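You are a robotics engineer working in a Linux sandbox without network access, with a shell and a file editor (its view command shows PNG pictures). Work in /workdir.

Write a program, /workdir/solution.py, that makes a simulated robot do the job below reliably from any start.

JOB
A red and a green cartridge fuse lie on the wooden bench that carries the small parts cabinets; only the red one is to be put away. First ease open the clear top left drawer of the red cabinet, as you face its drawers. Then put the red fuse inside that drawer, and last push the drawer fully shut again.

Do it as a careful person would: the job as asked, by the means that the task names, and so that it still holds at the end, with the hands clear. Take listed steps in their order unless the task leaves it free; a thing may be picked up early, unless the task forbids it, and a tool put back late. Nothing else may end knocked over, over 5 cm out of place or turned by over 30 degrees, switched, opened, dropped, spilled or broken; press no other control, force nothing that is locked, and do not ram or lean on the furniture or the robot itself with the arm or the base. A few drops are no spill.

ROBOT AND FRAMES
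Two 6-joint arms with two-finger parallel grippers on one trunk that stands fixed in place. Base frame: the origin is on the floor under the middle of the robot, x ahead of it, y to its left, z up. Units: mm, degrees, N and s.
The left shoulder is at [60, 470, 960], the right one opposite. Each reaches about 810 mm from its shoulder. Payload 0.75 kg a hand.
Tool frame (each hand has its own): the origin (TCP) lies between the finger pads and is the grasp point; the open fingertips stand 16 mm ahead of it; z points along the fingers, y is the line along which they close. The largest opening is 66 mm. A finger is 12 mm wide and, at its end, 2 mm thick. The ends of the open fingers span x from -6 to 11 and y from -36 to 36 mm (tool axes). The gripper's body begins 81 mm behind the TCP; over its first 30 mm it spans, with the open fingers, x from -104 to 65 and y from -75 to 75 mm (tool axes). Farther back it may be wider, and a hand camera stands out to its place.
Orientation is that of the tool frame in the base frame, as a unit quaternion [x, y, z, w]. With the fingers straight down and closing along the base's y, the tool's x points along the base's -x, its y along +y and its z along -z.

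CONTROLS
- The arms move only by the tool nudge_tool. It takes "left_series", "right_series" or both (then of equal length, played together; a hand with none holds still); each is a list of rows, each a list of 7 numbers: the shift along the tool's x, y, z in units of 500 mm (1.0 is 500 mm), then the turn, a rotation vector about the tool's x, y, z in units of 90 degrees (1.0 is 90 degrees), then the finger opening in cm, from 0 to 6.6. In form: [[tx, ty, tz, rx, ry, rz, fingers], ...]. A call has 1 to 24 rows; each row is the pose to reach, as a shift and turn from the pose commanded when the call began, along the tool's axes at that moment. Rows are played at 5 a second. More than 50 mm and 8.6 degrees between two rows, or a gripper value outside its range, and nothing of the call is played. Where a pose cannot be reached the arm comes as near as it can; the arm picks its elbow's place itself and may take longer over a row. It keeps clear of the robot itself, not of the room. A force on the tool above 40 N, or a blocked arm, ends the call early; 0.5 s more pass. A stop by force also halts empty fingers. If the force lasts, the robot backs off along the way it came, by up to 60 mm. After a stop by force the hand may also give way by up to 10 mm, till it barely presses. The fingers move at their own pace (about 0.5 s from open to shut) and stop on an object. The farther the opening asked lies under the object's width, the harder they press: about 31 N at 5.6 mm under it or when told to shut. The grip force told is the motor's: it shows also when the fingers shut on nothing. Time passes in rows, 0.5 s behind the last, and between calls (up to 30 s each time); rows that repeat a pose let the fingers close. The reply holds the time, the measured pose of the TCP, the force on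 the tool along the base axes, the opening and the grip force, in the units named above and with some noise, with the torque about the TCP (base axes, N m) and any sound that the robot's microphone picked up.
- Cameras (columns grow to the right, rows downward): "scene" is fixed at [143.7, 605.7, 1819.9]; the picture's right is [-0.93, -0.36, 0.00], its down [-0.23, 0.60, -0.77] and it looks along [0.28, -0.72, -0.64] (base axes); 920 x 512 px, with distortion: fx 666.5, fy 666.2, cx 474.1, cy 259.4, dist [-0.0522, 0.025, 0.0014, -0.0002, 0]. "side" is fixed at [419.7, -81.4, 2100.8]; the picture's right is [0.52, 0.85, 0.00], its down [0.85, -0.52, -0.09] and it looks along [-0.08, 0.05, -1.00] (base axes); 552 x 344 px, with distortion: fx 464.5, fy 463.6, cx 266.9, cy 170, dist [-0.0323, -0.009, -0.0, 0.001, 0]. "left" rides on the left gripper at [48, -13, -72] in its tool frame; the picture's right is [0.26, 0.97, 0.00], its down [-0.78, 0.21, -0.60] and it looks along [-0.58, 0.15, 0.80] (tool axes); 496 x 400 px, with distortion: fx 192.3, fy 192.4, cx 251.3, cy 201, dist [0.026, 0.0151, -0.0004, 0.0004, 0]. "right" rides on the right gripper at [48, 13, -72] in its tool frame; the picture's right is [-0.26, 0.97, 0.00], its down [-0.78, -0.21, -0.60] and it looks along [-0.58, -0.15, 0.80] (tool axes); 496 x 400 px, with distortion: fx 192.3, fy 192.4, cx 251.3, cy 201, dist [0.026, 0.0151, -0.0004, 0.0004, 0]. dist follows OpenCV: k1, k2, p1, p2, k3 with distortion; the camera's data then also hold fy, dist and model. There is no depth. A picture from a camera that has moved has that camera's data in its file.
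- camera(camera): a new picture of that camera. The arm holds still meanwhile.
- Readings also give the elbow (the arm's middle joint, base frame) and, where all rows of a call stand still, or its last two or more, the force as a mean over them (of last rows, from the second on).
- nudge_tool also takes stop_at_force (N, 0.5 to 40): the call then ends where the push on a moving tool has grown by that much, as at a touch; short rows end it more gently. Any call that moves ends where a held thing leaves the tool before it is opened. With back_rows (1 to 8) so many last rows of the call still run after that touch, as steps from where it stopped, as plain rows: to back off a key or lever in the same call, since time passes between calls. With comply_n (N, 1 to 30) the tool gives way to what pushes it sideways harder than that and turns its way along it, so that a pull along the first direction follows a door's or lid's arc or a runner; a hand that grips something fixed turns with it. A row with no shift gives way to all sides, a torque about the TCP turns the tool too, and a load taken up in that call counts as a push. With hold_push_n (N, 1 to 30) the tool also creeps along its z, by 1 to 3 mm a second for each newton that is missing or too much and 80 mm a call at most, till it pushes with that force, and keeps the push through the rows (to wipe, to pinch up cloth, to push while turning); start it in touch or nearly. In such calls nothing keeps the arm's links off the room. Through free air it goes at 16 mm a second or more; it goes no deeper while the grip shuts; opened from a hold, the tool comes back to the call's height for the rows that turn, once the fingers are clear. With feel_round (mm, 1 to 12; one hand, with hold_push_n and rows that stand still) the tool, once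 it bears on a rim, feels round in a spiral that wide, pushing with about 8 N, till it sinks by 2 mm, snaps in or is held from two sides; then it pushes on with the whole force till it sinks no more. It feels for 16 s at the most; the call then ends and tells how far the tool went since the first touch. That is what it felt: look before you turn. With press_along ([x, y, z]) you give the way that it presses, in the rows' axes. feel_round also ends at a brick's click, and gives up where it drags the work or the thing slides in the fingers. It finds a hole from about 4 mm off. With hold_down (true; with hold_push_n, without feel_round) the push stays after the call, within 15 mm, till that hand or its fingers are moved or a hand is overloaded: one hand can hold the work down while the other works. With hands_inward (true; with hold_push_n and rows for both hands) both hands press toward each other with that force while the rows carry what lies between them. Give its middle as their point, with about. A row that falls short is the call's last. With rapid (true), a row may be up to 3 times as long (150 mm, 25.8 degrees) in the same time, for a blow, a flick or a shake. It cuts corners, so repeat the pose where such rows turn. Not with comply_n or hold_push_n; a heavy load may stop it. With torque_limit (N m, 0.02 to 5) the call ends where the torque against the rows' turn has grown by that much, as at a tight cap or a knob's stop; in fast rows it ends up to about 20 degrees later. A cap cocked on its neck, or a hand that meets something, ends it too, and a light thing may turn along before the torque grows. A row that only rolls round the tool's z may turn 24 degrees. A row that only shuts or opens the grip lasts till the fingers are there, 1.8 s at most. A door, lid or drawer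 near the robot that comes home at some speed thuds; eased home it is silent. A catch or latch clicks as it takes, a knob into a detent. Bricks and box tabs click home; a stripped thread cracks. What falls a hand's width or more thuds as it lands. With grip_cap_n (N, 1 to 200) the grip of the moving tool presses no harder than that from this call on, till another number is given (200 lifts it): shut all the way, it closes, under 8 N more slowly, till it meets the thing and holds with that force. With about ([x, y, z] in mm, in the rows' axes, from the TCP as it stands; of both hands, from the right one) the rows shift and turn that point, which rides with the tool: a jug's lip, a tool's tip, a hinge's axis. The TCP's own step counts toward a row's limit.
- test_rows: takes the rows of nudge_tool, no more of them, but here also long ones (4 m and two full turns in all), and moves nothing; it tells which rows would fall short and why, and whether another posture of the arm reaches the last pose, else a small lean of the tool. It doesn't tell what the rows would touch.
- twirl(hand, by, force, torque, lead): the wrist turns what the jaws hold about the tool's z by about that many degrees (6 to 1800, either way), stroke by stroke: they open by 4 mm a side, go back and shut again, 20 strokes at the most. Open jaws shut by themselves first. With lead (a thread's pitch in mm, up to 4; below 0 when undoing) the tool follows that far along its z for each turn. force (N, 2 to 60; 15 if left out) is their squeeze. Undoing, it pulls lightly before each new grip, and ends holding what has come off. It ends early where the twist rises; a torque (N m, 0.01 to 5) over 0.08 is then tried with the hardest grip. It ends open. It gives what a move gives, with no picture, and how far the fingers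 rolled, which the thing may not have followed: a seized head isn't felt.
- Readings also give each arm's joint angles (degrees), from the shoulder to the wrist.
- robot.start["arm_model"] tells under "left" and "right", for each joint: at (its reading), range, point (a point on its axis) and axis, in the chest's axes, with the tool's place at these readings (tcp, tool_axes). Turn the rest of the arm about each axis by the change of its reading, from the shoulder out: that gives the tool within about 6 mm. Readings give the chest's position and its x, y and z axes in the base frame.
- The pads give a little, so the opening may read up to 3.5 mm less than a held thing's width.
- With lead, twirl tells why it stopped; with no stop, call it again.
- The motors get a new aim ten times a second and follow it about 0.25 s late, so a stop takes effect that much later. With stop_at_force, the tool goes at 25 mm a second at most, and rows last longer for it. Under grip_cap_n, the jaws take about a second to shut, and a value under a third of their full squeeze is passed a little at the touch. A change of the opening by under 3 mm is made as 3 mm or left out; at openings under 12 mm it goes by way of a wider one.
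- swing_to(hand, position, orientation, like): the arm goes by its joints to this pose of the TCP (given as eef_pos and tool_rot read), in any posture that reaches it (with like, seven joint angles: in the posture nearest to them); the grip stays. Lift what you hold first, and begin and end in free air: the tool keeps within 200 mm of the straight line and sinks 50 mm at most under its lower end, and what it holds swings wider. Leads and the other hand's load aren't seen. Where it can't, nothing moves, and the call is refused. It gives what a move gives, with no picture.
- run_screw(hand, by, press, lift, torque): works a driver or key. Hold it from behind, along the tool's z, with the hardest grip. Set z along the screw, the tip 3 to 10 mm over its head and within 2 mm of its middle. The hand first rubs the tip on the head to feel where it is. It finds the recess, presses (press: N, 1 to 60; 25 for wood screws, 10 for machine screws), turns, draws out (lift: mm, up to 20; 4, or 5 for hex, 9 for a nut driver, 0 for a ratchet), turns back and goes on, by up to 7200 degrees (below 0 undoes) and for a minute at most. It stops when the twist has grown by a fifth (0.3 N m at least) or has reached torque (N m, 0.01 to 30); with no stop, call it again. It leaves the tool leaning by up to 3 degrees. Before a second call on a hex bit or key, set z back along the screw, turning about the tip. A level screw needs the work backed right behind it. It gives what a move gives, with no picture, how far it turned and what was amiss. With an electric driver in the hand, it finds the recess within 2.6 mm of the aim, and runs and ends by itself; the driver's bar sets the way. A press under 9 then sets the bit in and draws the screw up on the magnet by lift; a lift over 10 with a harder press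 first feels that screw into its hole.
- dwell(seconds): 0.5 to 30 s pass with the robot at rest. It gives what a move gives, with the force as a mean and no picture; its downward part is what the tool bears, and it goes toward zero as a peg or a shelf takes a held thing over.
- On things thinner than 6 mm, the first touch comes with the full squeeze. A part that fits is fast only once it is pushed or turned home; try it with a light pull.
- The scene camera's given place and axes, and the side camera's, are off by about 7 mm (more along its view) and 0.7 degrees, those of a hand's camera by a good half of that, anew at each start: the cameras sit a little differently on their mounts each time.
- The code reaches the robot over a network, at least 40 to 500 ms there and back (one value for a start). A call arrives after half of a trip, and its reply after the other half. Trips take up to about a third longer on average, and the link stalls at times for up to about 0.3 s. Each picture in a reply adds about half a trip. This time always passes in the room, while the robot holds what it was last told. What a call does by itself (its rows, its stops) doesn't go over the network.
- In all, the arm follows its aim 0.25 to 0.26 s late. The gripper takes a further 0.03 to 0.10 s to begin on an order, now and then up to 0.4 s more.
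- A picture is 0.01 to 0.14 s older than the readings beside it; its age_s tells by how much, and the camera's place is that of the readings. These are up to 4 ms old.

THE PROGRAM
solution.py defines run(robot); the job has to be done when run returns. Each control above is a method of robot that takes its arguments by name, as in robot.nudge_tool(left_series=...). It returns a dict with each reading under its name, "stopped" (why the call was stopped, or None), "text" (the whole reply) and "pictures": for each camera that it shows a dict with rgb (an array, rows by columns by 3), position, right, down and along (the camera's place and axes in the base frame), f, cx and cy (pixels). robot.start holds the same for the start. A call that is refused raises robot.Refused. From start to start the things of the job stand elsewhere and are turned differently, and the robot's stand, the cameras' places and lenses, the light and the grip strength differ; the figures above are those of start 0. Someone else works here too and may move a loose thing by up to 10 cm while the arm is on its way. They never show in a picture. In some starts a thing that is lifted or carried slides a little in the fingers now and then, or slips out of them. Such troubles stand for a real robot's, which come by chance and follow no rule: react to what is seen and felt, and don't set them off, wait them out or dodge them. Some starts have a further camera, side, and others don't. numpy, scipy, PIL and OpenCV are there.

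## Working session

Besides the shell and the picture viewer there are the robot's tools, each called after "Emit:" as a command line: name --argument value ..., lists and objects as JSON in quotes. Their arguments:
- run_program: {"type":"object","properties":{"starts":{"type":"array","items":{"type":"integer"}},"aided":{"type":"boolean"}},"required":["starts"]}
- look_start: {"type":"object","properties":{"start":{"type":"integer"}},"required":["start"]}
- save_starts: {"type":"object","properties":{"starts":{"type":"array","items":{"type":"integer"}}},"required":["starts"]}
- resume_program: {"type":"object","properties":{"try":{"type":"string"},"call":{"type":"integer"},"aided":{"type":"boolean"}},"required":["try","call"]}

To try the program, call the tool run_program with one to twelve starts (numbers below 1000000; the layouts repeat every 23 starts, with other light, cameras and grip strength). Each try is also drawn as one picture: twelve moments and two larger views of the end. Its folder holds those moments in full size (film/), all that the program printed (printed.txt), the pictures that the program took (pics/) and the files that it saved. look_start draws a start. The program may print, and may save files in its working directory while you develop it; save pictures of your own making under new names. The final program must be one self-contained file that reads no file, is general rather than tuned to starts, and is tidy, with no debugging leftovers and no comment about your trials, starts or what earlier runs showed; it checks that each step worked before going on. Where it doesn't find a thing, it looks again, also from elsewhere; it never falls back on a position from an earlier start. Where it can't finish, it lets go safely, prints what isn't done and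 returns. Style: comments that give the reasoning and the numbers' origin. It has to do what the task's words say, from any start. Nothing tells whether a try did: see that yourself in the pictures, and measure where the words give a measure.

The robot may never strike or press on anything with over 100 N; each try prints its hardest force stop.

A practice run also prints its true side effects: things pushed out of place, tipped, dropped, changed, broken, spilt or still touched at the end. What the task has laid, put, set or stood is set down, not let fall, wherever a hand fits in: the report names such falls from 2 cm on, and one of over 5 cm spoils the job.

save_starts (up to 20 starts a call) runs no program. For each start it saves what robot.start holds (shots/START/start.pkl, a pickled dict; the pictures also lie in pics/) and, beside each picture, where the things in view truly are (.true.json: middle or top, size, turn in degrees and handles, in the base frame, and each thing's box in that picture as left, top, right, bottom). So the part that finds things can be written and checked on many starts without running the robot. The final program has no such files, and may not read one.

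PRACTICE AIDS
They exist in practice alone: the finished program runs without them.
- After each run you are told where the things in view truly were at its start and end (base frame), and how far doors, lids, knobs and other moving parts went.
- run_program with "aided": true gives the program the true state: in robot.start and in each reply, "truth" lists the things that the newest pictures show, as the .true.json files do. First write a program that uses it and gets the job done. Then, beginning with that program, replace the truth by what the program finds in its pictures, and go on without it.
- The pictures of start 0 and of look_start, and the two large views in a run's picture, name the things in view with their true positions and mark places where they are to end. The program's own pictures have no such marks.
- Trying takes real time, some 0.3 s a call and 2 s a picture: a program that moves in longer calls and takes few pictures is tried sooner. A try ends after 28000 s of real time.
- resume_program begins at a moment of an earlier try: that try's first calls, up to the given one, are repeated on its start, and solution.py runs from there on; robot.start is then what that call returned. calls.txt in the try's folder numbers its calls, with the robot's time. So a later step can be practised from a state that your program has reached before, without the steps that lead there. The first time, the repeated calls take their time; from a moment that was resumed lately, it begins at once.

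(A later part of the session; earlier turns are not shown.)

```bash
cd /workdir/dev; cat p3_arm.py p4_plan.py
```

```text
# ---------------------------------------------------------------- an arm

def pose_at(stance):
    """TCP and tool axes of stances (x, y, z, yaw, lean, roll).

    With the angles at zero the fingers point down and the hand's camera is ahead of
    them, along x. Lean lifts the fingers toward the heading, yaw; roll is about it.
    """
    stance = np.asarray(stance, float)
    yaw, lean, roll = np.moveaxis(stance[..., 3:], -1, 0)
    return stance[..., :3], turn(2, yaw) @ turn(0, roll) @ turn(1, -lean) @ np.diag([1, -1, -1])


def shifted(stance, by):
    by = np.asarray(by, float)
    return stance + np.concatenate([by, 0 * by], -1)


class Arm:
    """One arm: what it reads, where its hand truly is, and how it is moved."""

    # Where a joint comes to rest, as reading minus command, after turning forward
    # (first row) and back. Gravity and friction cause this; measured in 5 mm steps.
    LAG = np.array([[-0.17, 0.0, -0.15, -0.2, -0.1, -0.2], [0.17, 2.4, 0.7, 0.2, 0.4, 0.2]]) * DEG
    # A joint that is to turn less than this is left alone: about 0.5 mm at the TCP.
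    STILL = np.array([0.05, 0.05, 0.07, 0.15, 0.15, 0.3]) * DEG
    # The readings' errors: the task gives 2 to 6 degrees at the hand.
    OFFSET_SIGMA = np.array([0.8, 0.8, 1.0, 2.0, 2.0, 2.0]) * DEG

    def __init__(self, robot, name, room):
        self.robot, self.name, self.room = robot, name, room
        self.link = Linkage(robot.start, name)
        self.note(robot.start)
        self.home, self.command = self.reading.copy(), self.reading.copy()
        self.lag, self.opening, self.held = self.LAG.copy(), WIDE_OPEN, None
        # The state: true joint angles minus readings, and the shoulder's place.
        self.state, self.cov, self.located = np.r_[np.zeros(6), self.link.shoulder], None, False
        view = View(robot.start["pictures"][name])
        tcp, axes = self.link.forward(self.reading)[:2]
        self.given_lens = (view.place - self.link.shoulder - tcp) @ axes
        self.lens, self.lens_axes = self.given_lens, axes.T @ view.axes
        self.finger_shots = [(view, self.width)]

    def note(self, reply):
        tcp = np.array(reply[self.name + "_eef_pos"]) - self.link.shoulder
        axes = Rotation.from_quat(reply[self.name + "_tool_rot"]).as_matrix()
        self.reading = self.link.inverse(tcp, axes)[0]
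        self.width = reply[self.name + "_gripper_width"]

    # ------------------------------------------------------------ where it is

    def set_bench(self, origin, yaw, sigma):
        """Begin to work in the bench frame, whose place is known to sigma mm."""
        self.state = np.r_[-yaw, np.zeros(5), (self.link.shoulder - origin) @ turn(2, yaw)]
        self.cov = np.diag(np.r_[self.OFFSET_SIGMA, sigma, sigma, 8]) ** 2
        self.cov[0, 0] += (sigma / 500) ** 2
        self.fitted_at = self.reading

    def pose(self, states=None):
        """The true TCP and tool axes in the bench frame."""
        states = self.state if states is None else states
        tcp, axes = self.link.forward(self.reading + states[..., :6])[:2]
        return tcp + states[..., 6:], axes

    def lens_pose(self, states):
        tcp, axes = self.pose(states)
        return tcp + axes @ self.lens, axes @ self.lens_axes

    def picture(self):
        """A new picture; the reading is renewed from it, since the joints creep."""
        view = View(self.robot.camera(camera=self.name)["pictures"][self.name])
        axes = view.axes @ self.lens_axes.T
        tcp = view.place - axes @ self.given_lens - self.link.shoulder
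        self.reading = self.link.inverse(tcp, axes)[0]
        return view

    def learn_mount(self, view):
        """Find the camera's true place from this picture and the start's."""
        self.lens = fit_mount(self.finger_shots + [(view, self.width)],
                              self.given_lens, self.lens_axes)

    def locate(self, view):
        """Correct the state on the grid of drawers and give the view its true pose."""
        # The errors change with posture: by up to their own size over a quarter turn.
        share = min(np.abs(self.reading - self.fitted_at).max() / (90 * DEG) + 0.05, 1)
        cov = self.cov + np.diag(np.r_[share * self.OFFSET_SIGMA, 0.5, 0.5, 0.5]) ** 2
        fit = fit_grid(view, self.lens_pose, self.state, cov)
        before = self.pose()  #DEBUG
        self.located = fit is not None
        if self.located:
            self.state, self.cov, self.fitted_at = fit[0], fit[1], self.reading
        view.place, view.axes = self.lens_pose(self.state)
        debug_look(self, view, before, fit)  #DEBUG
        return view

    def look(self):
        return self.locate(self.picture())

    # ------------------------------------------------------------ what it can do

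    def joints(self, stances):
        """True joint angles for stances, and their strain: 0 where all is in easy reach."""
        tcp, axes = pose_at(stances)
        q, spare = self.link.inverse(tcp - self.state[6:], axes)
        return q, lack(spare, 7) + self.cramp(q)

    def cramp(self, q):
        """By how many degrees a joint is nearer than 8 to its limit."""
        return lack(self.link.slack(q - self.state[:6]) / DEG, 8)

    def shape(self, opening, spacing):
        balls = hand_balls(self.name, opening, spacing)
        return balls if self.held is None else np.r_[balls, self.held.balls()]

    def gaps(self, q, balls, hollow=False, landing=False):
        """The gaps (..., k) from the fingers and from the rest of the arm to each obstacle.

        When landing, the fingers and what they hold may touch the bench.
        """
        tcp, axes, elbow, wrist = self.link.forward(q)
        forearm = wrist[..., None, :] + np.linspace(0.1, 1, 6)[:, None] * (elbow - wrist)[..., None, :]
        points = np.concatenate([tcp[..., None, :] + balls[:, :3] @ flip(axes), forearm], -2)
        points = (points + self.state[6:]).astype(np.float32)
        radii = np.r_[balls[:, 3], np.full(6, 38)].astype(np.float32)
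        front = np.r_[balls[:, 2] > -70, np.zeros(6, bool)]
        found = []
        for group, lands in ((front, landing), (~front, False)):
            part = points[..., group, :], radii[group]
            blocks = self.room.walls(hollow) + ([] if lands else [BENCH])
            found += [gap_to_box(*part, block) for block in blocks]
            found.append(gap_to_fuse(*part, self.room.green))
        return np.stack(found, -1)

    # ------------------------------------------------------------ moving

    def send(self, commands):
        """Play joint commands as rows of nudge_tool; False where the call was stopped."""
        for part in np.array_split(commands, 1 + (len(commands) - 1) // 20):
            start, start_axes = self.link.forward(self.command)[:2]
            tcp, axes = self.link.forward(part)[:2]
            rows = np.c_[(tcp - start) @ start_axes / 500, rotvec(start_axes.T @ axes) / (90 * DEG),
                         np.full(len(part), self.opening / 10)]
            reply = self.robot.nudge_tool(**{self.name + "_series": rows.tolist()})
            self.note(reply)
            self.command = part[-1]
            if reply["stopped"]:
                print("  STOPPED", reply["stopped"])  #DEBUG
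                self.command = self.reading     # a stop drops what was still commanded
                return False
        return True

    def rows_between(self, a, b, pace):
        """Joint rows from a to b, in steps of at most pace mm and pace / 6 degrees."""
        tcp, axes = self.link.forward(np.linspace(a, b, 9))[:2]
        shift = np.linalg.norm(np.diff(tcp, axis=0), axis=1).max()
        spin = np.linalg.norm(rotvec(flip(axes[:-1]) @ axes[1:]), axis=1).max() / DEG
        return list(np.linspace(a, b, 2 + int(8 * max(shift, 6 * spin) / pace))[1:])

    def move(self, path, pace=28.0, touch=False):
        """Go through true joint angles at pace mm a row; False where that was stopped.

        Each joint's command leads by its lag, which turns over with its direction. In
        free air the command ends in the middle of the friction band, where the joint
        doesn't creep, and the lag is learnt anew from where the joint came to rest.
        """
        rows, last = [self.command], self.reading
        middle, half = self.lag.mean(0), (self.lag[0] - self.lag[1]) / 2
        for goal in np.atleast_2d(path) - self.state[:6]:
            goal[2] = max(goal[2], 8 * DEG)     # never quite stretched
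            way = np.sign(goal - last) * (np.abs(goal - last) > self.STILL)
            rows += [row - middle - way * half for row in self.rows_between(last, goal, pace)]
            last = goal
        stride = rows[-1] - rows[-2] if len(rows) > 2 else 0
        rows[-1:] = [rows[-1] - share * stride for share in (0.45, 0.15, 0, 0, 0)]     # eases in
        rows += [] if touch else [last - middle]
        commands = [row for a, b in zip(rows, rows[1:]) for row in self.rows_between(a, b, 42)]
        if not self.send(np.array(commands)):
            return False
        debug_move(self, last, way, touch)  #DEBUG
        if not touch:
            self.lag += np.array([way > 0, way < 0]) * (self.reading - last)
            self.lag = np.clip(self.lag, self.LAG - 1.5 * DEG, self.LAG + 1.5 * DEG)
            self.lag[1] = np.maximum(self.lag[1], self.lag[0])
        return True

    def grip(self, opening):
        """Open or shut the fingers with the arm at rest; returns the width reached."""
        self.opening = opening
        self.send(np.tile(self.command, (3, 1)))
        return self.width

    def miss(self, stance):
        """How far the hand is from a stance; a degree counts as 1 mm, as at the fingers' root."""
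        (tcp, axes), (goal, goal_axes) = self.pose(), pose_at(stance)
        return max(np.linalg.norm(tcp - goal), np.linalg.norm(rotvec(axes.T @ goal_axes)) / DEG)

    def settle(self, stance, within=1.0, pace=12.0):
        """Go straight to a stance nearby, correcting till it is met."""
        for _ in range(4):
            if self.miss(stance) < within:
                break
            if not self.move(self.joints(stance)[0], pace):
                return False
        return self.miss(stance) < within + 3

    def feel(self, stance, direction, reach):
        """Step on from a stance until the hand stalls; returns whether it did.

        Friction hides forces under 15 N, but the arm gives about 2 N a millimetre, so a
        2.5 mm step that is hardly followed tells of a light touch.
        """
        direction = np.asarray(direction, float)
        if not self.move(self.joints(stance)[0], 6, touch=True):
            return True
        for distance in np.arange(2.5, reach, 2.5):
            before = self.pose()[0]
            free = self.move(self.joints(shifted(stance, distance * direction))[0], 3, touch=True)
            if not free or (self.pose()[0] - before) @ direction < 1.1:
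                return True
        return False

    def travel(self, goal):
        """Go to true joint angles round all obstacles; False where that was stopped.

        The straight line in joint space is bent by three sine waves a joint. A fuse is
        carried over the bench, so that it can't fall to the floor if it slips.
        """
        start = self.reading + self.state[:6]
        balls = self.shape(max(self.opening, self.width), 32)
        count = np.clip(len(self.rows_between(start, goal, 50)), 6, 24)
        t = np.linspace(0, 1, count + 1)[:, None]
        waves = np.sin(np.pi * t * [1, 2, 3])
        spread = np.outer([1, 0.5, 0.25], [8, 10, 14, 12, 12, 20]).ravel() * DEG

        def paths(bends):
            return start + t * (goal - start) + waves @ bends.reshape(-1, 3, 6)

        def score(bends, _):
            q = paths(bends)
            cost = crowding(self.gaps(q, balls), 35)
            cost += 30 * (self.cramp(q) ** 2 + lack(q[..., 2] / DEG, 12) ** 2)
            if self.held is not None:
                ahead = self.link.forward(q)[0][..., 0] + self.state[6]
                cost += 0.2 * lack(ahead, BENCH_FRONT + 60) ** 2
            return -cost.mean(1) - 4 * ((bends / spread) ** 2).sum(1)

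        bends = np.zeros(18)
        for effort in (1, 2, 4):
            if score(bends[None], 1)[0] < -5:
                rounds = [(120 * effort, scale) for scale in np.geomspace(1.0, 0.05, 10)]
                bends = search(score, bends, spread * effort ** 0.5, rounds, keep=6)[0]
            path = paths(bends)[0]
            gaps = self.gaps(path, balls).min(-1)
            debug_route(self, effort, gaps, bends, path)  #DEBUG
            if gaps.min() > min(15, gaps[0] - 3, gaps[-1] - 3) and self.cramp(path).max() < 7:
                return self.move(path[1:])
        raise Trouble("the %s arm found no free way" % self.name)

    def go(self, stance):
        return self.travel(self.joints(stance)[0])

    def go_home(self):
        if np.abs(self.reading - self.home).max() > 5 * DEG:
            self.travel(self.home + self.state[:6])


def crowding(gaps, wanted):
    return (lack(gaps, wanted) ** 2).sum(-1)


# ---------------------------------------------------------------- planning

PICK_OPENING = 38.0     # 10 mm of play a side round the fuse's 18 mm body
DROP_OPENING = 25.0     # the drawer is only 83 mm wide, and the fingers' roots add 52
PICK_LEAN = 40 * DEG    # the wrist can't reach the drawer with much less, and with much
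                        # more the hand's rail meets the drawer's rim
# A fuse in the tool frame, as the usual grasp holds it.
USUAL_HOLD = Fuse([3, 0, 7], [np.cos(PICK_LEAN), 0, np.sin(PICK_LEAN)])


def back_off(stance, distance):
    """Stances that far back along the way in: halfway between up and along the fingers."""
    return shifted(stance, distance * unit([0, 0, 1] - pose_at(stance)[1][..., 2]))


def grasp_at(middle, heading, lean, roll):
    """Stances with the fingers round a lying fuse's point and their tips on the bench."""
    angles = np.stack(np.broadcast_arrays(heading, lean, roll), -1)
    axes = pose_at(np.concatenate([0 * angles, angles], -1))[1]
    slope = np.abs(axes[..., 2, :])
    # The lowest corner of the tips is 5 mm to the side in x and 10.5 mm in y.
    bite = (FUSE_RADIUS - 5 * slope[..., 0] - 10.5 * slope[..., 1]) / np.maximum(slope[..., 2], 0.1)
    between = TIP - bite[..., None] * [0, 0, 1]
    return np.concatenate([middle - apply(axes, between), angles], -1)


def bench_cost(arm, stances, balls):
    """The cost of coming down to stances at the bench, and whether they can be done."""
    q, strain = arm.joints(np.stack([back_off(stances, d) for d in (0, 28, 56)], -2))
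    gaps = arm.gaps(q, balls, landing=True).min(-2)
    strain = strain.max(-1)
    return crowding(gaps, 20) + 50 * strain ** 2, (gaps.min(-1) > 7) & (strain < 2)


def plan_grasp(arm, fuse, for_drawer):
    """The best grasp of a fuse on the bench as (stance, cost), or None.

    For the drawer the fuse must sit squarely in the leaning hand. Just to shift it on
    the bench, the hand may be rolled or askew and may hold it off its middle.
    """
    balls = hand_balls(arm.name, PICK_OPENING, 24)
    wanted = np.array([0, PICK_LEAN if for_drawer else 20 * DEG, 0, 0])
    allowed = np.array([4 * DEG, 12 * DEG, 12 * DEG, 8] if for_drawer else
                       [30 * DEG, 55 * DEG, 28 * DEG, 20])

    def judge(grasps):
        heading, lean, roll, shift = grasps.T
        stances = grasp_at(fuse.middle + shift[:, None] * fuse.axis, heading, lean, roll)
        askew = (heading - fuse.yaw + np.pi / 2) % np.pi - np.pi / 2
        off = np.abs(np.c_[askew, lean, roll, shift] - wanted) / allowed
        cost, possible = bench_cost(arm, stances, balls)
        cost += (150 * off ** 2 + 1e5 * lack(-off, -0.9) ** 2).sum(1)
        cost += 15 * np.abs(arm.joints(stances)[0][:, 5] - arm.reading[5])     # spares turning
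        return stances, cost, possible & (off.max(1) < 1)

    found = []
    for heading in (fuse.yaw, fuse.yaw + np.pi):
        best = search(lambda grasps, _: -judge(grasps)[1], wanted + [heading, 0, 0, 0], allowed / 2,
                      ((400, 1.0), (200, 0.4), (150, 0.15), (100, 0.05)), keep=8)[0]
        stances, cost, possible = judge(best[None])
        if possible[0]:
            found.append((stances[0], cost[0]))
    return min(found, key=lambda plan: plan[1], default=None)


def plan_lookout(arm, grasp):
    """A roomy stance near a grasp, with its spot and many drawers in the camera's view."""
    balls = arm.shape(PICK_OPENING, 32)
    points = np.r_[[grasp[:3]], BOTH_OUTLINES[0][::7]]
    steps = np.array([30, 30, 25, 8 * DEG, 8 * DEG, 8 * DEG])

    def score(stances, _):
        q, strain = arm.joints(stances)
        tcp, axes = pose_at(stances)
        local = (points - (tcp + axes @ arm.lens)[:, None]) @ (axes @ arm.lens_axes)
        depth = np.maximum(local[..., 2], 1)
        right, down = local[..., 0] / depth, local[..., 1] / depth
        # The fingers leave the picture free from its top down to 17 degrees over its axis.
        free = (np.abs(right) < 1.2) & (down > -0.98) & (down < -0.3) & (depth < 380)
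        cost = crowding(arm.gaps(q, balls), 45) + 50 * strain ** 2 + 10 * lack(free.sum(1), 20)
        cost += 400 * right[:, 0] ** 2 + 3000 * (down[:, 0] + 0.5) ** 2
        cost += 0.02 * (depth[:, 0] - 220) ** 2 + 6 * (((stances - grasp) / steps)[:, 3:] ** 2).sum(1)
        return -cost - 300 * np.abs(q[:, 5] - arm.joints(grasp)[0][5])

    return search(score, back_off(grasp, 130), steps,
                  ((400, 1.2), (300, 0.7), (200, 0.4), (200, 0.2)), keep=8)[0]


def resting(held, middle, angles, floor):
    """Stances that bring a held fuse's middle over (x, y) and it or the tips onto a floor.

    Also returns how far the fuse's middle has yet to sink when it is let go there.
    """
    axes = pose_at(np.c_[0 * angles, angles])[1]
    tips = np.array([[x, y, TIP[2], 0] for x in (-2, 8) for y in (-11, 11)])
    low = np.r_[held.balls(), tips]
    z = floor - (axes[:, 2] @ low[:, :3].T - low[:, 3]).min(1)
    offset = axes @ held.middle
    return (np.c_[middle - offset[:, :2], z, angles], z + offset[:, 2] - floor - FUSE_RADIUS)


def plan_spot(arm, grasp, placer):
    """Where arm should lay its fuse down so that placer can grasp it for the drawer."""
    balls = arm.shape(PICK_OPENING, 32)
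    empty = hand_balls(placer.name, PICK_OPENING, 32)
    here = arm.pose()[0]

    def judge(spots):
        angles = np.c_[spots[:, 2], np.tile(grasp[4:], (len(spots), 1))]
        stances = resting(arm.held, spots[:, :2], angles, BENCH_Z)[0]
        cost, possible = bench_cost(arm, stances, balls)
        axis = pose_at(stances)[1] @ arm.held.axis
        yaw = np.arctan2(axis[:, 1], axis[:, 0])
        middle = np.c_[spots[:, :2], np.full(len(spots), BENCH_Z + FUSE_RADIUS)]
        # The fuse may come to lie a little turned, so the next grasp must allow for that.
        next_cost = np.min([sum(bench_cost(placer, grasp_at(middle, yaw + end + turned,
                                                            PICK_LEAN, 0.0), empty)[0]
                                for turned in (-15 * DEG, 15 * DEG)) for end in (0, np.pi)], 0)
        cost += next_cost + 0.05 * (spots[:, 0] + 110) ** 2
        cost += 0.1 * np.linalg.norm(spots[:, :2] - here[:2], axis=1)
        cost += 20 * np.abs(arm.joints(stances)[0][:, 5] - arm.reading[5])
        return stances, cost, possible

    seeds = lattice((-110, -110, 1), (-250, 350, 21), (0, 345 * DEG, 24))
    best = search(lambda spots, _: -judge(spots)[1], seeds, [10, 15, 8 * DEG],
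                  ((0, 1.0), (150, 1.0), (100, 0.3)), keep=8)[0]
    stances, _, possible = judge(best[None])
    return stances[0] if possible[0] else None


def plan_drawer(arm, held):
    """Stances from the fuse's place in the drawer up into the open, and their cost.

    Returns None where the arm can't set the fuse down there. The arm is nearly at full
    stretch and the fingers nearly fill the drawer, so lean, yaw and roll are traded
    against the gaps, level by level.
    """
    balls = np.r_[hand_balls(arm.name, DROP_OPENING, 5), held.balls()]
    steps = np.array([8, 2, 4, 3 * DEG, 4 * DEG, 2 * DEG])

    def cost_of(stances, wanted):
        q, strain = arm.joints(stances)
        gaps = arm.gaps(q, balls, hollow=True)
        return crowding(gaps, wanted) + 10 * crowding(gaps, 1) + 4 * strain ** 2, gaps.min(-1), strain

    def lowest(guesses):
        stances, fall = resting(held, guesses[:, :2], guesses[:, 3:], DRAWER_FLOOR)
        height = np.abs(guesses[:, 2]) + 1
        stances[:, 2] += height
        cost, gap, strain = cost_of(stances, 7)
        fall += height
        return stances, cost + 0.25 * fall ** 2 + 12 * lack(-fall, -14) ** 2, gap, strain, fall

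    guess = [-arm.room.travel / 2, 0, 2, 0, PICK_LEAN, 0]
    rounds = [(300, scale) for scale in np.geomspace(1.5, 0.05, 7)]
    best = search(lambda guesses, _: -lowest(guesses)[1], guess, steps, rounds, keep=8)[0]
    stance, cost, gap, strain, fall = (part[0] for part in lowest(best[None]))
    debug_plan(arm, stance, cost, gap, strain, fall)  #DEBUG
    if gap < -2.5 or strain > 5 or fall > 30:
        return None
    way = [stance]
    while arm.gaps(arm.joints(way[-1])[0], balls).min() < 14 and len(way) < 10:
        above = shifted(way[-1], [0, 0, 13])

        def score(stances, _):
            return -cost_of(stances, 6 + 2 * len(way))[0] - 4 * (((stances - above) / steps) ** 2).sum(1)

        way.append(search(score, above, steps * [1, 1, 0, 1, 1, 1],
                          ((150, 0.7), (120, 0.3), (100, 0.1)), keep=6)[0])
    return np.array(way), cost
```

```bash
cd /workdir/dev; cat p5_job.py; cat common.py build.sh ed.py show.py
```

```text
# ---------------------------------------------------------------- the job

TAB_OPENING = 30.0      # the tips clear the tab by 13 mm and stay within the drawer's front
LOOK_OPENING = 20.0     # nearly shut fingers hide the least of the picture
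PULL = DRAWER_TRAVEL - 3


def survey_stance(x, y, z):
    """The hand leans forward so that its camera sees the bench and the drawers above it."""
    return np.array([x, y, z, np.pi, -20 * DEG, 0])


class Job:
    def __init__(self, robot):
        self.robot, self.room = robot, Room()
        self.arms = [Arm(robot, name, self.room) for name in ("right", "left")]
        self.fixed = [name for name in ("side", "scene") if name in robot.start["pictures"]]
        self.awake, self.placer, self.fuse = [], None, None
        self.left_to_do = ["open the drawer", "put the red fuse into it", "shut it"]

    def do(self):
        self.find_bench()
        self.choose_placer()
        for step_ in (self.open_drawer, self.stow_fuse, self.shut_drawer):
            say("==", step_.__name__)  #DEBUG
            step_()
            self.left_to_do.pop(0)

    # ------------------------------------------------------------ finding things

    def find_bench(self):
        """Find the red cabinet, roughly in all pictures and then on its grid of drawers."""
        views = [View(self.robot.start["pictures"][name]) for name in self.fixed]
        for aside in (200, 380):
            for arm in self.arms:
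                # This pose reaches less far ahead than the hand does at the start.
                stance = survey_stance(280, np.sign(arm.link.shoulder[1]) * aside, 1230)
                arm.opening = LOOK_OPENING
                arm.move(arm.joints(stance)[0])
                view = arm.picture()
                arm.learn_mount(view)
                found = find_cabinet(views + [view])
                say("cabinet", found, "lens", arm.lens - arm.given_lens)  #DEBUG
                if found is not None:
                    arm.set_bench(*found, 25)
                    arm.locate(view)
                    if arm.located:
                        self.awake.append(arm)
                        self.other(arm).set_bench(*self.bench(), 20)
                        return self.note_fuses(view)
                    arm.set_bench(np.zeros(3), 0, 0)
                arm.move(arm.home)
        raise Trouble("the red cabinet was not found")

    def bench(self):
        """The bench frame's origin and yaw in the base frame, by the arm that knows best."""
        arm = min(self.awake, key=lambda arm: arm.cov[0, 0])
        yaw = -arm.state[0]
        say("origin", arm.link.shoulder - turn(2, yaw) @ arm.state[6:], yaw / DEG)  #DEBUG
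        return arm.link.shoulder - turn(2, yaw) @ arm.state[6:], yaw

    def other(self, arm):
        return self.arms[arm is self.arms[0]]

    def use(self, arm):
        """Clear the other arm away; an arm's first task is to find its own true pose."""
        self.other(arm).go_home()
        if arm not in self.awake:
            arm.set_bench(*self.bench(), 15)
            arm.opening = LOOK_OPENING
            arm.go(survey_stance(-260, arm.state[7] - np.sign(arm.link.shoulder[1]) * 270, 105))
            arm.learn_mount(arm.picture())
            self.fix(arm)
            self.awake.append(arm)

    def fix(self, arm):
        """Look till the hand's true pose is known; a failed look is tried from higher up."""
        for _ in range(3):
            view = arm.look()
            if arm.located:
                return view
            tcp, axes = arm.pose()
            arm.move(arm.link.inverse(tcp + [-15, 0, 8] - arm.state[6:], axes)[0], 12)
        raise Trouble("the %s hand can't make out the drawers" % arm.name)

    def note_fuses(self, view):
        self.room.green = find_on_bench(view, "green") or self.room.green
        self.fuse = find_on_bench(view, "red")
        say("  fuse", self.fuse and (self.fuse.middle, round(self.fuse.yaw / DEG)), LAST[-1:], "green", self.room.green and self.room.green.middle)  #DEBUG

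    def seek_fuse(self):
        """Find the red fuse on the bench, from the fixed cameras or else from the hands."""
        origin, yaw = self.bench()
        for name in self.fixed:
            view = View(self.robot.camera(camera=name)["pictures"][name])
            view.place, view.axes = (view.place - origin) @ turn(2, yaw), turn(2, -yaw) @ view.axes
            self.note_fuses(view)
            if self.fuse:
                return
        for arm in (self.placer, self.other(self.placer)):
            self.use(arm)
            for inward in (330, 170, 0):
                arm.opening = LOOK_OPENING
                y = arm.state[7] - np.sign(arm.link.shoulder[1]) * inward
                arm.go(survey_stance(-270, y, 60))
                self.note_fuses(arm.look())
                if self.fuse:
                    return
        raise Trouble("the red fuse was not found")

    def choose_placer(self):
        """The arm that fits into the open drawer best also opens and shuts it."""
        self.room.travel = PULL
        plans = [plan_drawer(arm, USUAL_HOLD) for arm in self.arms]
        self.room.travel = 0.0
        if not any(plans):
            raise Trouble("neither arm reaches into the drawer")
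        self.placer = self.arms[np.argmin([plan[1] if plan else np.inf for plan in plans])]

    # ------------------------------------------------------------ the drawer

    def tab_line(self, *outs):
        """Stances with the fingers over and under the tab of a drawer that is so far out.

        The tips stand 4 mm before the drawer's front. The camera is on the left, where
        it sees most of the red cabinet, unless that cramps the wrist.
        """
        def line(roll, outs):
            return np.array([[-TIP[2] - 4 - out, 0, 0, 0, 90 * DEG, roll] for out in outs])

        roll = min((-90 * DEG, 90 * DEG),
                   key=lambda roll: self.placer.joints(line(roll, (0, 90, 180)))[1].sum())
        return line(roll, outs)

    def come_to_tab(self):
        """Bring the open fingers squarely in front of the tab."""
        arm = self.placer
        self.use(arm)
        far, near = self.tab_line(self.room.travel + 55, self.room.travel + 25)
        arm.opening = TAB_OPENING
        for _ in range(3):
            arm.go(far)
            self.fix(arm)
            if arm.settle(near, 2.0):
                self.fix(arm)
                if arm.settle(near, 1.5):
                    return
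        raise Trouble("the hand can't be brought to the drawer's tab")

    def slide_to(self, out, pace):
        """Move along the drawer's runners; returns how far out the hand has got."""
        arm = self.placer

        def now():
            return -TIP[2] - 4 - arm.pose()[0][0]

        outs = np.linspace(now(), out, 2 + int(abs(out - now()) / 20))[1:]
        arm.move(arm.joints(self.tab_line(*outs))[0], pace, touch=True)
        return now()

    def open_drawer(self):
        arm = self.placer
        for _ in range(3):
            self.come_to_tab()
            arm.settle(self.tab_line(0)[0], 1.5, 8)
            # The tab reads 2.6 mm between the fingers, and nothing reads 0.
            if 1.2 < arm.grip(0) < 6:
                start = -TIP[2] - 4 - arm.pose()[0][0]
                travel = self.slide_to(start + PULL - 10, 7) - start
                aim = PULL
                for _ in range(3):
                    travel = self.slide_to(start + aim, 3) - start
                    say("  travel", travel, arm.width)  #DEBUG
                    if travel > PULL - 1.5 or arm.width < 1.2:
                        break
                    aim += min(PULL - travel, 4)
                held = arm.width > 1.2
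                self.room.travel = min(travel, DRAWER_TRAVEL)
                arm.grip(TAB_OPENING)
                self.slide_to(travel + 40, 12)
                if held and travel > PULL - 6:
                    return
                self.shut_drawer()      # only a shut drawer's place is known for sure
            else:
                arm.grip(TAB_OPENING)
                self.slide_to(40, 12)
        raise Trouble("the drawer could not be pulled open")

    def shut_drawer(self):
        """Push the front with both fingertips, at last by 15 mm a second, till it stalls."""
        arm = self.placer
        self.come_to_tab()
        self.slide_to(20, 7)
        arm.look()
        stalled = arm.feel(self.tab_line(3)[0], [1, 0, 0], 22)
        arm.look()
        gap = -TIP[2] - arm.pose()[0][0]
        say("  gap", gap, stalled)  #DEBUG
        self.room.travel = max(gap, 0)
        self.slide_to(self.room.travel + 50, 10)
        if gap > 5 or not stalled:
            raise Trouble("the drawer stops %.0f mm short of shut" % gap)

    # ------------------------------------------------------------ the fuse

    def stow_fuse(self):
        """Bring the fuse into the drawer, by way of a better spot on the bench if need be."""
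        for _ in range(12):
            if self.fuse is None:
                self.seek_fuse()
            arm, for_drawer = self.placer, True
            plan = plan_grasp(arm, self.fuse, True)
            if plan is None:
                options = [(plan_grasp(arm, self.fuse, False), arm) for arm in self.arms]
                options = [option for option in options if option[0]]
                if not options:
                    raise Trouble("the red fuse lies where no hand can take it")
                (plan, arm), for_drawer = min(options, key=lambda option: option[0][1]), False
            say("= pick", arm.name, for_drawer, plan[0][:3], plan[0][3:] / DEG, round(plan[1]))  #DEBUG
            self.use(arm)
            grasp = self.pick(arm, plan[0], for_drawer)
            if grasp is None:
                continue
            if for_drawer and self.put_in_drawer(arm):
                return
            if arm.held is not None:
                self.put_on_bench(arm, grasp)
        raise Trouble("the red fuse could not be brought into the drawer")

    def pick(self, arm, grasp, for_drawer):
        """Take the fuse off the bench; returns the grasp used, or None to plan anew."""
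        arm.opening = PICK_OPENING
        arm.go(plan_lookout(arm, grasp))
        # Someone may move the fuse, so it is looked at until the hand is right over it.
        for _ in range(5):
            self.note_fuses(arm.look())
            plan = self.fuse and plan_grasp(arm, self.fuse, for_drawer)
            if not plan:
                return None
            grasp = plan[0]
            say("  grasp", grasp[:3], grasp[3:] / DEG)  #DEBUG
            if arm.miss(back_off(grasp, 45)) < 15:
                break
            arm.go(back_off(grasp, 45))
        else:
            return None
        self.fuse = None
        if not arm.settle(back_off(grasp, 26), 1.5):
            return None
        self.land(arm, grasp)
        width = arm.grip(0)
        say("  gripped", width, arm.pose()[0] - grasp[:3])  #DEBUG
        if not 12 < width < 32:
            arm.grip(PICK_OPENING)
        else:
            tcp, axes = arm.pose()
            arm.held = Fuse(USUAL_HOLD.middle, np.array([np.cos(grasp[3]), np.sin(grasp[3]), 0]) @ axes)
        arm.move(arm.joints(np.array([back_off(grasp, d) for d in (20, 56)]))[0], 12)
        return grasp if arm.held is not None and self.check_hold(arm, arm.look()) else None

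    def land(self, arm, stance):
        """Come down to a stance until the fingertips, or the fuse, touch the bench."""
        arm.move(arm.joints(back_off(stance, 12))[0], 8, touch=True)
        arm.feel(shifted(stance, [0, 0, 3]), [0, 0, -1], 18)

    def check_hold(self, arm, view):
        """Whether the fuse is still in the hand; notes how it sits there now."""
        if arm.width < 10:
            arm.held = None
            return False
        x, y, z = arm.held.axis * np.sign(arm.held.axis[0])
        seed = np.array([[*arm.held.middle, np.arctan2(y, x), np.arcsin(z)]])
        seeds = seed + lattice((-16, 16, 9), (0, 0, 1), (-12, 12, 7), (0, 0, 1), (-0.3, 0.3, 5))
        seen = fit_fuse(view, paint_of(view, "red"), seeds, np.array([15, 2, 10, 8 * DEG, 15 * DEG]),
                        arm.lens, arm.lens_axes)
        say("  hold", arm.width, seen and (seen.middle, seen.axis * 57), LAST[-1:])  #DEBUG
        arm.held = seen or arm.held
        return True

    def put_on_bench(self, arm, grasp):
        stance = plan_spot(arm, grasp, self.placer)
        if stance is None:
            stance = grasp
        say("= relay to", stance[:3], stance[3:] / DEG)  #DEBUG
        arm.go(plan_lookout(arm, stance))
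        view = arm.look()
        if not self.check_hold(arm, view):
            return
        tcp, axes = pose_at(stance)
        middle = tcp + axes @ arm.held.middle
        stance = resting(arm.held, middle[None, :2], stance[None, 3:], BENCH_Z)[0][0]
        arm.go(back_off(stance, 45))
        arm.settle(back_off(stance, 26), 2.0)
        self.land(arm, stance)
        arm.grip(PICK_OPENING)
        arm.held = None
        arm.move(arm.joints(np.array([back_off(stance, d) for d in (20, 56)]))[0], 12)
        self.note_fuses(arm.look())

    def put_in_drawer(self, arm):
        """Lay the held fuse into the drawer; returns whether it is seen lying there."""
        plan = plan_drawer(arm, arm.held)
        if plan is None:
            return False
        arm.go(plan[0][-1])
        view = self.fix(arm)
        if not self.check_hold(arm, view):
            return self.in_drawer(view)
        plan = plan_drawer(arm, arm.held)
        if plan is None:
            return False
        way = plan[0]
        arm.settle(way[-1], 2.0)
        # With the fuse at the rim there is still room to correct; below it there is none.
        arm.move(arm.joints(way[-2:1:-1])[0], 8)
        self.check_hold(arm, arm.look())
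        arm.settle(way[2], 1.0, 8)
        arm.move(arm.joints(way[1::-1])[0], 5, touch=True)
        say("  down", arm.pose()[0] - way[0][:3])  #DEBUG
        arm.look()  #DEBUG
        arm.grip(DROP_OPENING)
        arm.held = None
        arm.move(arm.joints(way[1:])[0], 7)
        return self.in_drawer(arm.look())

    def in_drawer(self, view):
        lying = find_lying(view, "red", (-self.room.travel, 0), (-35, 35), DRAWER_FLOOR)
        say("  in drawer", lying and (lying.middle, round(lying.yaw / DEG)), LAST[-1:])  #DEBUG
        return lying is not None

    def clear_away(self):
        for arm in self.arms:
            arm.go_home()


def run(robot):
    job = Job(robot)
    try:
        job.do()
        job.clear_away()
    except (Trouble, robot.Refused) as why:
        print("Stopped: %s. Not done: %s." % (why, ", ".join(job.left_to_do) or "parking the arms"))
    finally:  #DEBUG
        pickle.dump(LOG, open("log.pkl", "wb"))  #DEBUG
import pickle,json,glob,sys,time
for f in sorted(glob.glob('/workdir/dev/p[0-9]_*.py')): exec(open(f).read())
np.set_printoptions(precision=1,suppress=True,linewidth=200)
def load(s): return pickle.load(open(f'/workdir/shots/{s}/start.pkl','rb'))
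def truth(s):
    th=[]
    for f in glob.glob(f'/workdir/shots/{s}/pics/*.true.json'): th+=json.load(open(f))['things']
    return np.array([t for t in th if t['name']=='top left connector cabinet drawer'][0]['handles'][0])+[10,0,0],[t for t in th if t['name']=='cartridge fuse'][0]
def getlog(run): return pickle.load(open(glob.glob(f'/workdir/runs/{run:03d}_*')[0]+'/log.pkl','rb'))
def looks(run): return [e for e in getlog(run) if e['kind']=='look']
def view_of(e):
    return View(dict(rgb=e['rgb'],position=e['place'],right=e['axes'][:,0],down=e['axes'][:,1],along=e['axes'][:,2],f=e['focus'][0],fy=e['focus'][1],cx=e['centre'][0],cy=e['centre'][1],dist=e['dist']))
def montage(ims,name,cols=3):
    ims=list(ims)
    while len(ims)%cols: ims.append(ims[0]*0)
    cv2.imwrite('/workdir/v/'+name,np.vstack([np.hstack(ims[i:i+cols]) for i in range(0,len(ims),cols)])[...,::-1])
#!/bin/bash
cd /workdir/dev
if [ "$1" = final ]; then cat p1_base.py p2_vision.py p3_arm.py p4_plan.py p5_job.py | grep -v '#DEBUG' > ../solution.py
else cat p1_base.py p0_debug.py p2_vision.py p3_arm.py p4_plan.py p5_job.py > ../solution.py; fi
python -m py_compile ../solution.py && wc -l ../solution.py
def rep(f,a,b):
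    s=open(f).read()
    assert s.count(a)==1,(f,a,s.count(a))
    open(f,'w').write(s.replace(a,b))
def between(f,a,b,new):
    s=open(f).read(); i=s.index(a); j=s.index(b,i) if b else len(s)
    open(f,'w').write(s[:i]+new+s[j:])
exec(open('common.py').read())
run=int(sys.argv[1]); L=looks(run); ims=[]
for i in map(int,sys.argv[2:]):
    e=L[i]; v=view_of(e); im=e['rgb'].copy()
    uv,seen=v.project(BOTH_OUTLINES[0])
    for p in uv[seen]: im[int(p[1]+.5),int(p[0]+.5)]=(0,255,255)
    for p in v.project(finger_outline(e['width'])[0],e['lens'],e['lens_axes'])[0]:
        if 0<p[0]<495 and 0<p[1]<399: im[int(p[1]+.5),int(p[0]+.5)]=(255,0,255)
    cv2.putText(im,f"{i} n={e['n']}",(4,390),0,.6,(0,255,0),2); ims.append(im)
montage(ims,'a.png',3)
```

```bash
cd /workdir/runs; cat 008_start1/printed.txt | cut -c1-220
```

```text
cabinet (array([ 546.4,  -66.8, 1123. ]), np.float64(-0.012588449666079329)) lens [-1.8  5.2 -1.7]
  look 0 right 275 at [-262.3 -141.4  113. ] jump [ 4.3 -5.7  2.4] [-1.4 -3.2 -2.6] off [-0.   0.1  0.1 -4.  -0.5 -0.1]
origin [ 551.   -63.8 1124.1] 0.04722387443865948
  fuse None [(np.float32(0.5), np.float32(0.5))] green None
  drawer plan right [-58.3   0.3 -14.9] [ 0.1 36.6  0.2] cost 36 gap 2.8 strain 0.1 fall 3.3
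  drawer plan left [-89.6  -2.9  -6.4] [-8.4 62.  -9.2] cost 1142 gap -7.5 strain 2.4 fall 15.0
== open_drawer
    route 1 gaps 256 42 42 bend 0 dq [   0.5   24.1   24.9  -75.5  -47.  -213.4] minx -262
    move  [-71.5  -3.2  -1.4] err [ 3.5 -3.3 -1.3] [-5.   0.7  1.3 -0.9 -1.   1.8] [ 0.  1.  1. -1. -1. -1.]
  look 1 right 143 at [-71.   -1.3  -1.6] jump [ 2.3  3.8 -0.4] [ 0.8 -0.8  0.7] off [ 0.2  0.4 -0.1 -5.1 -0.6  1.3]
    move  [-42.6  -4.4  -1.9] err [ 2.3 -4.5 -1.8] [-4.9 -3.2  7.7 -1.6 -3.   1.9] [-1.  1. -1.  1. -1. -1.]
    move  [-41.7  -3.2  -0.2] err [ 3.2 -3.2 -0.1] [-5.  -0.9  1.4 -0.7 -3.1 -2.1] [ 1.  1. -1.  1.  1. -0.]
  look 2 right 119 at [-44.9  -2.8   0.8] jump [ 1.1 -0.6 -0.4] [-0.   0.1  0. ] off [-0.1  0.6 -0.3 -5.  -0.9  1.3]
    move T [-134.3    3.2   -0.7] err [-1.7  3.1 -0.6] [ 2.8  1.6 -0.7 -1.9 -2.   3.3] [ 1. -1.  1.  1.  1.  1.]
    move T [-144.6    3.4   -0.3] err [-1.9  3.4 -0.3] [ 2.8 -0.1 -0.1 -0.5 -5.1  0.3] [ 1. -1.  1.  1.  1. -0.]
  travel 124.01475044261434 2.5
    move T [-183.5   -1.4    0.9] err [ 0.6 -1.4  0.9] [-1.3 -2.7  3.6 -3.  -1.   2.8] [ 1. -1.  1.  1.  1.  0.]
== stow_fuse
origin [ 548.7  -62.8 1125.1] 0.05788525072425603
  fuse None [(np.float32(0.85), np.float32(0.34))] green [-103.1  310.  -253.3]
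  fuse (array([-106.9,  212.2, -254.7]), 143) [(np.float32(0.92), np.float32(0.73))] green [-101.6  309.4 -253.9]
= pick left False [-111.4  214.8 -248.6] [326.3  22.3   3.1] 47
    route 1 gaps 30 23 182 bend 12 dq [-75.5 -34.3  -4.9  90.7  31.7 159.6] minx -243
    move  [-247.8 -423.6   40. ] err [-4.7 -0.1  6.7] [ -2.3 -15.   -0.9   2.5  -1.2  -3.7] [-1. -1. -1.  1.  1.  1.]
origin [ 548.7  -62.8 1125.1] 0.05788525072425603
    route 1 gaps 175 174 234 bend 0 dq [-59.2  19.1 -32.2  18.2   1.3 -51.1] minx -260
  look 3 left 188 at [-255.7  258.1  108.8] jump [ 5.6 -5.6  1.1] [ 1.4 -0.   0. ] off [-0.1  0.2  0.1  0.9  0.7  0.6]
    route 1 gaps 240 141 141 bend 0 dq [ 10.8 -10.9  52.9   3.3 -56.9 213.7] minx -256
    move  [-184.4  276.7  -69.8] err [-1.   0.8  7.2] [ -1.  -10.   -0.3   1.8  -0.2  -2. ] [ 1. -1.  1.  0. -1.  1.]
  look 4 left 72 at [-180.5  277.7  -67.8] jump [ 4.4 -0.8  1.8] [ 0.3 -0.8 -0.2] off [-0.1  0.3 -0.3  1.7  0.7  0.7]
  fuse (array([-107.8,  219.5, -250.3]), 145) [(np.float32(0.99), np.float32(0.81))] green [-103.2  317.5 -250. ]
  grasp [-113.6  223.1 -244.4] [326.9  23.2   2. ]
    route 1 gaps 138 46 46 bend 0 dq [  7.3  24.4  -6.7 -16.2 -13.1   4.1] minx -181
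  look 5 left None at [-121.7  228.4 -199.3] jump [0. 0. 0.] [0. 0. 0.] off [-0.1  0.3 -0.3  1.7  0.7  0.7]
  fuse (array([-151.8,  296.7, -256.4]), 139) [(np.float32(0.56), np.float32(0.84))] green [-103.2  317.5 -250. ]
  grasp [-168.9  309.3 -250.2] [340.6  12.6   0.9]
    route 1 gaps 47 26 26 bend 5 dq [ 4.6 -9.6 11.9 -2.4  8.8 -7.6] minx -174
  look 6 left None at [-173.8  312.1 -203.5] jump [0. 0. 0.] [0. 0. 0.] off [-0.1  0.3 -0.3  1.7  0.7  0.7]
  fuse (array([-150.5,  295.5, -254. ]), 140) [(np.float32(0.91), np.float32(0.96))] green [-103.2  317.5 -250. ]
  grasp [-136.3  281.  -247.6] [120.1  14.9  -2.8]
    route 1 gaps 28 28 30 bend 6 dq [  -2.2   24.2  -35.3    1.8   35.9 -140.3] minx -174
    move  [-132.6  277.4 -208.2] err [ 1.7  2.  -5.3] [ 2.8  5.9  1.5  1.6 -4.  -2.2] [ 1.  1.  1.  1.  1. -1.]
  look 7 left None at [-132.7  277.4 -208. ] jump [0. 0. 0.] [0. 0. 0.] off [-0.1  0.3 -0.3  1.7  0.7  0.7]
  fuse (array([-148.4,  294.7, -256.4]), 140) [(np.float32(0.89), np.float32(1.0))] green [-100.2  319.2 -254.4]
  grasp [-132.9  279.8 -249.9] [124.   13.2  -2. ]
    move T [-131.8  278.2 -239.2] err [ 0.5 -0.4 -1.1] [ 0.8  2.4 -1.7 -1.6 -0.2 -0.6] [ 1.  1.  1.  1. -1. -0.]
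    move T [-132.4  279.5 -248.1] err [ 0.5 -0.3 -1.1] [ 0.6  1.6 -0.5 -1.3 -1.7  1.1] [ 0.  1.  1.  1. -1. -0.]
    move T [-132.3  279.5 -248. ] err [ 0.6 -0.3  1.5] [ 0.7 -0.4 -2.6 -1.3  2.3  1.6] [-1.  0.  1.  0. -1. -0.]
  gripped 17.5 [ 0.6 -0.7  1.7]
    move  [-128.3  273.1 -198.9] err [ 1.8 -0.8 -4.6] [ 0.9 10.  -6.6 -0.7  1.9  0.1] [-1. -1. -1. -0.  1.  1.]
  look 8 left None at [-128.6  273.2 -199. ] jump [0. 0. 0.] [0. 0. 0.] off [-0.1  0.3 -0.3  1.7  0.7  0.7]
  hold 17.5 (array([20.2,  0.3, 13.5]), array([56.5,  0.5,  7.8])) [(np.float32(0.73), np.float32(1.0))]
= relay to [-128.4  140.3 -241.2] [48.9 13.2 -2. ]
    route 1 gaps 21 21 45 bend 11 dq [-18.3  -6.  -10.7   6.7  -2.9  58.5] minx -177
  look 9 left 54 at [-177.1  142.3  -98.5] jump [ 2.5 -0.6 -3.5] [ 0.4  0.6 -0.5] off [ 0.5  0.7 -0.4  1.3  0.9  1.8]
  hold 17.5 (array([20.5,  0.5, 12.3]), array([56. , -1. , 10.3])) [(np.float32(0.62), np.float32(1.0))]
    route 1 gaps 44 40 40 bend 13 dq [ 3.4 15.2 -5.8  1.  -1.9  0. ] minx -177
    move  [-134.8  138.7 -203.4] err [-2.5  1.8 -4. ] [-0.1  2.7  2.6 -2.6  4.7  2.4] [-0.  1. -1. -1.  1.  1.]
    move T [-128.4  139.5 -226.8] err [1.  0.2 5.3] [ 0.4 -5.  -1.3  1.4  1.9 -2.4] [ 1.  1.  1. -0. -1. -0.]
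    move T [-124.9  139.  -235.9] err [ 3.5 -1.3  5.2] [ 1.9 -1.1 -8.2  0.7  2.2  0.3] [ 1.  1.  1. -0. -1.  0.]
    move T [-124.7  139.  -238.9] err [ 3.7 -1.3  4.7] [ 2.  -0.6 -8.   0.9  1.6 -0.1] [-1.  1.  1. -0. -1. -0.]
    move T [-125.4  139.6 -241.9] err [ 3.  -0.7  4.2] [ 1.7 -1.6 -5.4  1.   1.  -0.1] [-1.  1.  1. -0. -1. -0.]
    move T [-125.2  139.4 -244.1] err [ 3.2 -0.9  4.5] [ 2.3 -2.  -5.3 -0.3  0.2  1.9] [-1.  1.  1. -0. -1. -0.]
    move T [-125.5  139.2 -244.9] err [ 2.9 -1.1  6.2] [ 1.9 -3.2 -6.5 -0.5  2.6  2.1] [-1.  1.  1.  0. -1. -0.]
  look 10 left None at [-131.1  137.1 -191. ] jump [0. 0. 0.] [0. 0. 0.] off [ 0.5  0.7 -0.4  1.3  0.9  1.8]
  fuse (array([-110.4,  155.5, -257.7]), 44) [(np.float32(0.94), np.float32(1.0))] green [-100.2  319.2 -254.4]
= pick right True [-115.4  150.6 -254.2] [44.3 40.   0. ] 40
    route 1 gaps 38 38 167 bend 5 dq [ 53.1 -54.7  28.8 -12.2  26.2 -74.5] minx -242
    move  [-247.4  526.4   43.8] err [-5.1 -1.2 10.4] [  0.9 -21.9  -2.5  -4.8  -6.5   0.5] [ 1. -1.  1. -1.  1. -1.]
    route 1 gaps 194 32 46 bend 8 dq [  66.    35.2   -3.6  -19.9  -63.5 -154.7] minx -248
  look 11 right 31 at [-219.    59.1 -107.1] jump [-5.7 -0.8 -1.5] [-0.8  0.5  0.5] off [ 0.6  0.4 -0.1 -4.7 -0.   1. ]
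  fuse (array([-111.8,  154.5, -256.4]), 45) [(np.float32(0.82), np.float32(0.9))] green [-100.2  319.2 -254.4]
  grasp [-116.7  149.6 -252.9] [44.9 40.1 -0. ]
    route 1 gaps 52 30 39 bend 0 dq [ -7.   26.5 -23.    9.3  -8.8  -2.4] minx -219
  look 12 right None at [-128.1  135.9 -211.9] jump [0. 0. 0.] [0. 0. 0.] off [ 0.6  0.4 -0.1 -4.7 -0.   1. ]
  fuse (array([-113.4,  153.6, -257.1]), 45) [(np.float32(0.92), np.float32(0.94))] green [-101.8  319.6 -258.9]
  grasp [-118.3  148.8 -253.6] [44.5 40.   0. ]
    move T [-120.8  144.8 -243.4] err [ 0.5 -1.1 -1.1] [-1.  -0.4  2.8 -0.4 -1.9 -0.3] [-1.  1. -1. -0. -1.  0.]
    move T [-118.4  147.9 -251.1] err [-0.1 -0.9 -0.6] [ 0.  -0.8  2.2 -2.1  0.1  1.3] [-0.  1. -1.  0. -0.  0.]
    move T [-118.   149.  -251.1] err [0.3 0.1 1.9] [ 0.2 -1.4 -0.4 -2.3  0.6  0.7] [-0.  1. -1.  0. -1.  0.]
  gripped 16.6 [1.2 1.1 3. ]
    move  [-133.6  134.3 -216.7] err [ -1.5  -1.1 -15.8] [ 1.7 12.3  3.7 -6.4 -2.   5.5] [ 1. -1.  1.  1.  1. -1.]
  look 13 right None at [-135.   132.2 -217.5] jump [0. 0. 0.] [0. 0. 0.] off [ 0.6  0.4 -0.1 -4.7 -0.   1. ]
  hold 16.6 (array([ 1.2, -0.9, 11.3]), array([48.2,  2. , 30.3])) [(np.float32(0.88), np.float32(0.98))]
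  drawer plan right [-59.9   4.7 -10.5] [ 5.1 35.3  0.9] cost 34 gap 2.8 strain 0.0 fall 3.0
    route 1 gaps 23 15 15 bend 11 dq [ -5.5  -8.1 -38.2 -13.   46.1  15.6] minx -135
    move  [-75.5   6.6  71.7] err [-4.6  2.7  4.4] [  4.1   3.3 -15.7   4.5   9.3  -3.1] [-1.  1. -1.  1.  1.  1.]
  look 14 right 84 at [-76.6   6.3  75.5] jump [0.5 1.4 3.4] [0.3 0.2 0.7] off [ 0.7  0.1 -0.1 -4.  -0.1  0.6]
  hold 16.6 (array([2.4, 0.1, 9.5]), array([42.3,  0.6, 38.2])) [(np.float32(0.89), np.float32(0.95))]
  drawer plan right [-58.6   3.7 -11.1] [ 5.9 36.1 -1.9] cost 36 gap 2.9 strain 0.0 fall 4.7
    move  [-71.7   4.6  72.1] err [-1.3 -0.   5.2] [ 1.  -0.3 -8.5  0.3  2.7 -0.2] [-1. -1.  1.  0.  0.  0.]
    move  [-64.7   1.2  23.8] err [ 0.2 -2.9  8.9] [ -2.4  -2.6 -12.    1.9   5.6  -4.4] [-1.  1. -1.  1.  1. -0.]
  look 15 right 50 at [-65.4  -1.   22.1] jump [ 1.  -0.5 -1.2] [-0.2 -0.  -0.1] off [ 0.6  0.3 -0.1 -4.2 -0.1  0.5]
  hold 16.6 (array([ 2.3, -0.1,  9.7]), array([42.9,  0.2, 37.6])) [(np.float32(0.89), np.float32(0.95))]
    move  [-62.9   6.5   3.2] err [  1.8   2.2 -11.8] [-0.3  3.2 15.9  0.3 -9.6  2.3] [ 1.  1. -0. -1.  1.  1.]
    move  [-64.7   4.3   7.7] err [ 0.1 -0.  -7.4] [ 0.5 -0.5 14.  -2.1 -3.7  2.6] [ 0. -1. -1. -0.  1. -0.]
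    move T [-58.4   3.8 -13. ] err [ 0.1 -0.  -2. ] [-0.4 -4.7 12.6  0.9 -7.8  0.4] [-1.  1.  1.  1. -1.  1.]
  down [ 0.1  0.  -2. ]
  look 16 right None at [-60.3   2.2 -13.4] jump [0. 0. 0.] [0. 0. 0.] off [ 0.6  0.3 -0.1 -4.2 -0.1  0.5]
    move  [-73.8   3.6  74.2] err [-3.5 -1.   7.3] [ 1.7 -5.8 -3.9  2.2  3.4  2. ] [ 1. -1.  1. -1. -1.  1.]
  look 17 right 88 at [-76.    2.3  73.7] jump [-0.6  0.5  0.8] [0.2 0.  0.1] off [ 0.7  0.4 -0.3 -4.  -0.1  0.6]
  in drawer (array([-52.5,   4.2, -21.7]), 9) [(np.float32(0.84), np.float32(0.68))]
== shut_drawer
    route 1 gaps 34 34 44 bend 6 dq [ 22.1 -14.2  63.2 -60.8  -2.6 -17.5] minx -199
    move  [-197.4   -3.3   -5.8] err [ 1.5 -3.5 -5.7] [-2.9  0.2  9.9  0.4 -0.1  3. ] [ 1. -1.  1. -1.  1. -0.]
  look 18 right 150 at [-199.6   -7.6   -6.6] jump [-0.5 -3.  -1.4] [ 0.4 -0.5  0.6] off [ 1.1 -0.2  1.2 -4.7 -0.   2. ]
    move  [-168.3    0.1    6. ] err [0.7 0.3 6. ] [-1.2 -5.3 -4.6  1.5 -5.1  0. ] [-1.  1. -1. -1. -1. -1.]
  look 19 right 152 at [-171.2   -1.9    2.3] jump [-0.5  0.6  0.1] [-0.  -0.2  0. ] off [ 1.2 -0.1  1.2 -4.9  0.1  2. ]
    move T [-41.7  -0.4  -0.3] err [-1.7 -0.4 -0.2] [ 1.  -3.8  5.5  0.7 -1.4 -2.9] [-1.  1. -1. -0. -1. -1.]
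  look 20 right 104 at [-41.   -1.6   1.3] jump [2.4 0.6 1.3] [ 0.  -0.3 -0.1] off [ 1.4  0.4  0.4 -5.   0.4  1.8]
    move T [-24.6  -0.9  -0.2] err [-1.7 -0.8 -0.2] [ 0.8 -4.1  5.8  1.4 -0.7 -2.5] [-1.  1. -1.  1. -1. -1.]
    move T [-22.1  -0.6   0.7] err [-1.7 -0.5  0.7] [ 1.  -4.   3.7  2.9 -0.5 -5.2] [-1.  1. -1. -0. -1.  0.]
    move T [-19.3  -0.3  -0.4] err [-1.3 -0.3 -0.3] [ 0.2 -4.1  7.  -1.9 -3.4  0.4] [-1.  1. -1. -1. -1.  1.]
    move T [-16.7  -1.1   0.4] err [-1.3 -1.   0.4] [-0.1 -5.3  5.8  2.7 -3.2 -0.8] [-1.  1. -1.  1.  0. -0.]
    move T [-16.1  -0.7   0.6] err [-3.2 -0.6  0.6] [ 2.3 -6.   7.4  2.   0.6  2.6] [-1.  1. -1. -1.  0. -0.]
  look 21 right 102 at [-17.9  -2.5   0.8] jump [-0.  -0.1  0.1] [-0.1 -0.1 -0. ] off [ 1.4  0.4  0.4 -5.2  0.5  1.9]
  gap 1.9048482543275327 True
    move T [-70.9  -2.5  -1. ] err [ 0.9 -2.6 -1. ] [-2.3 -2.2  5.8 -2.6 -0.8  1.9] [ 1. -1.  1.  1.  1.  1.]
    route 1 gaps 38 35 174 bend 6 dq [-61.7 -42.1   6.8  93.7  45.  162.8] minx -240
    move  [-245.5 -422.9   38.4] err [-5.9 -0.5  5.9] [ -4.3 -16.2   1.7   3.8  -0.3  -5.3] [-1. -1.  1.  1.  1.  1.]
```

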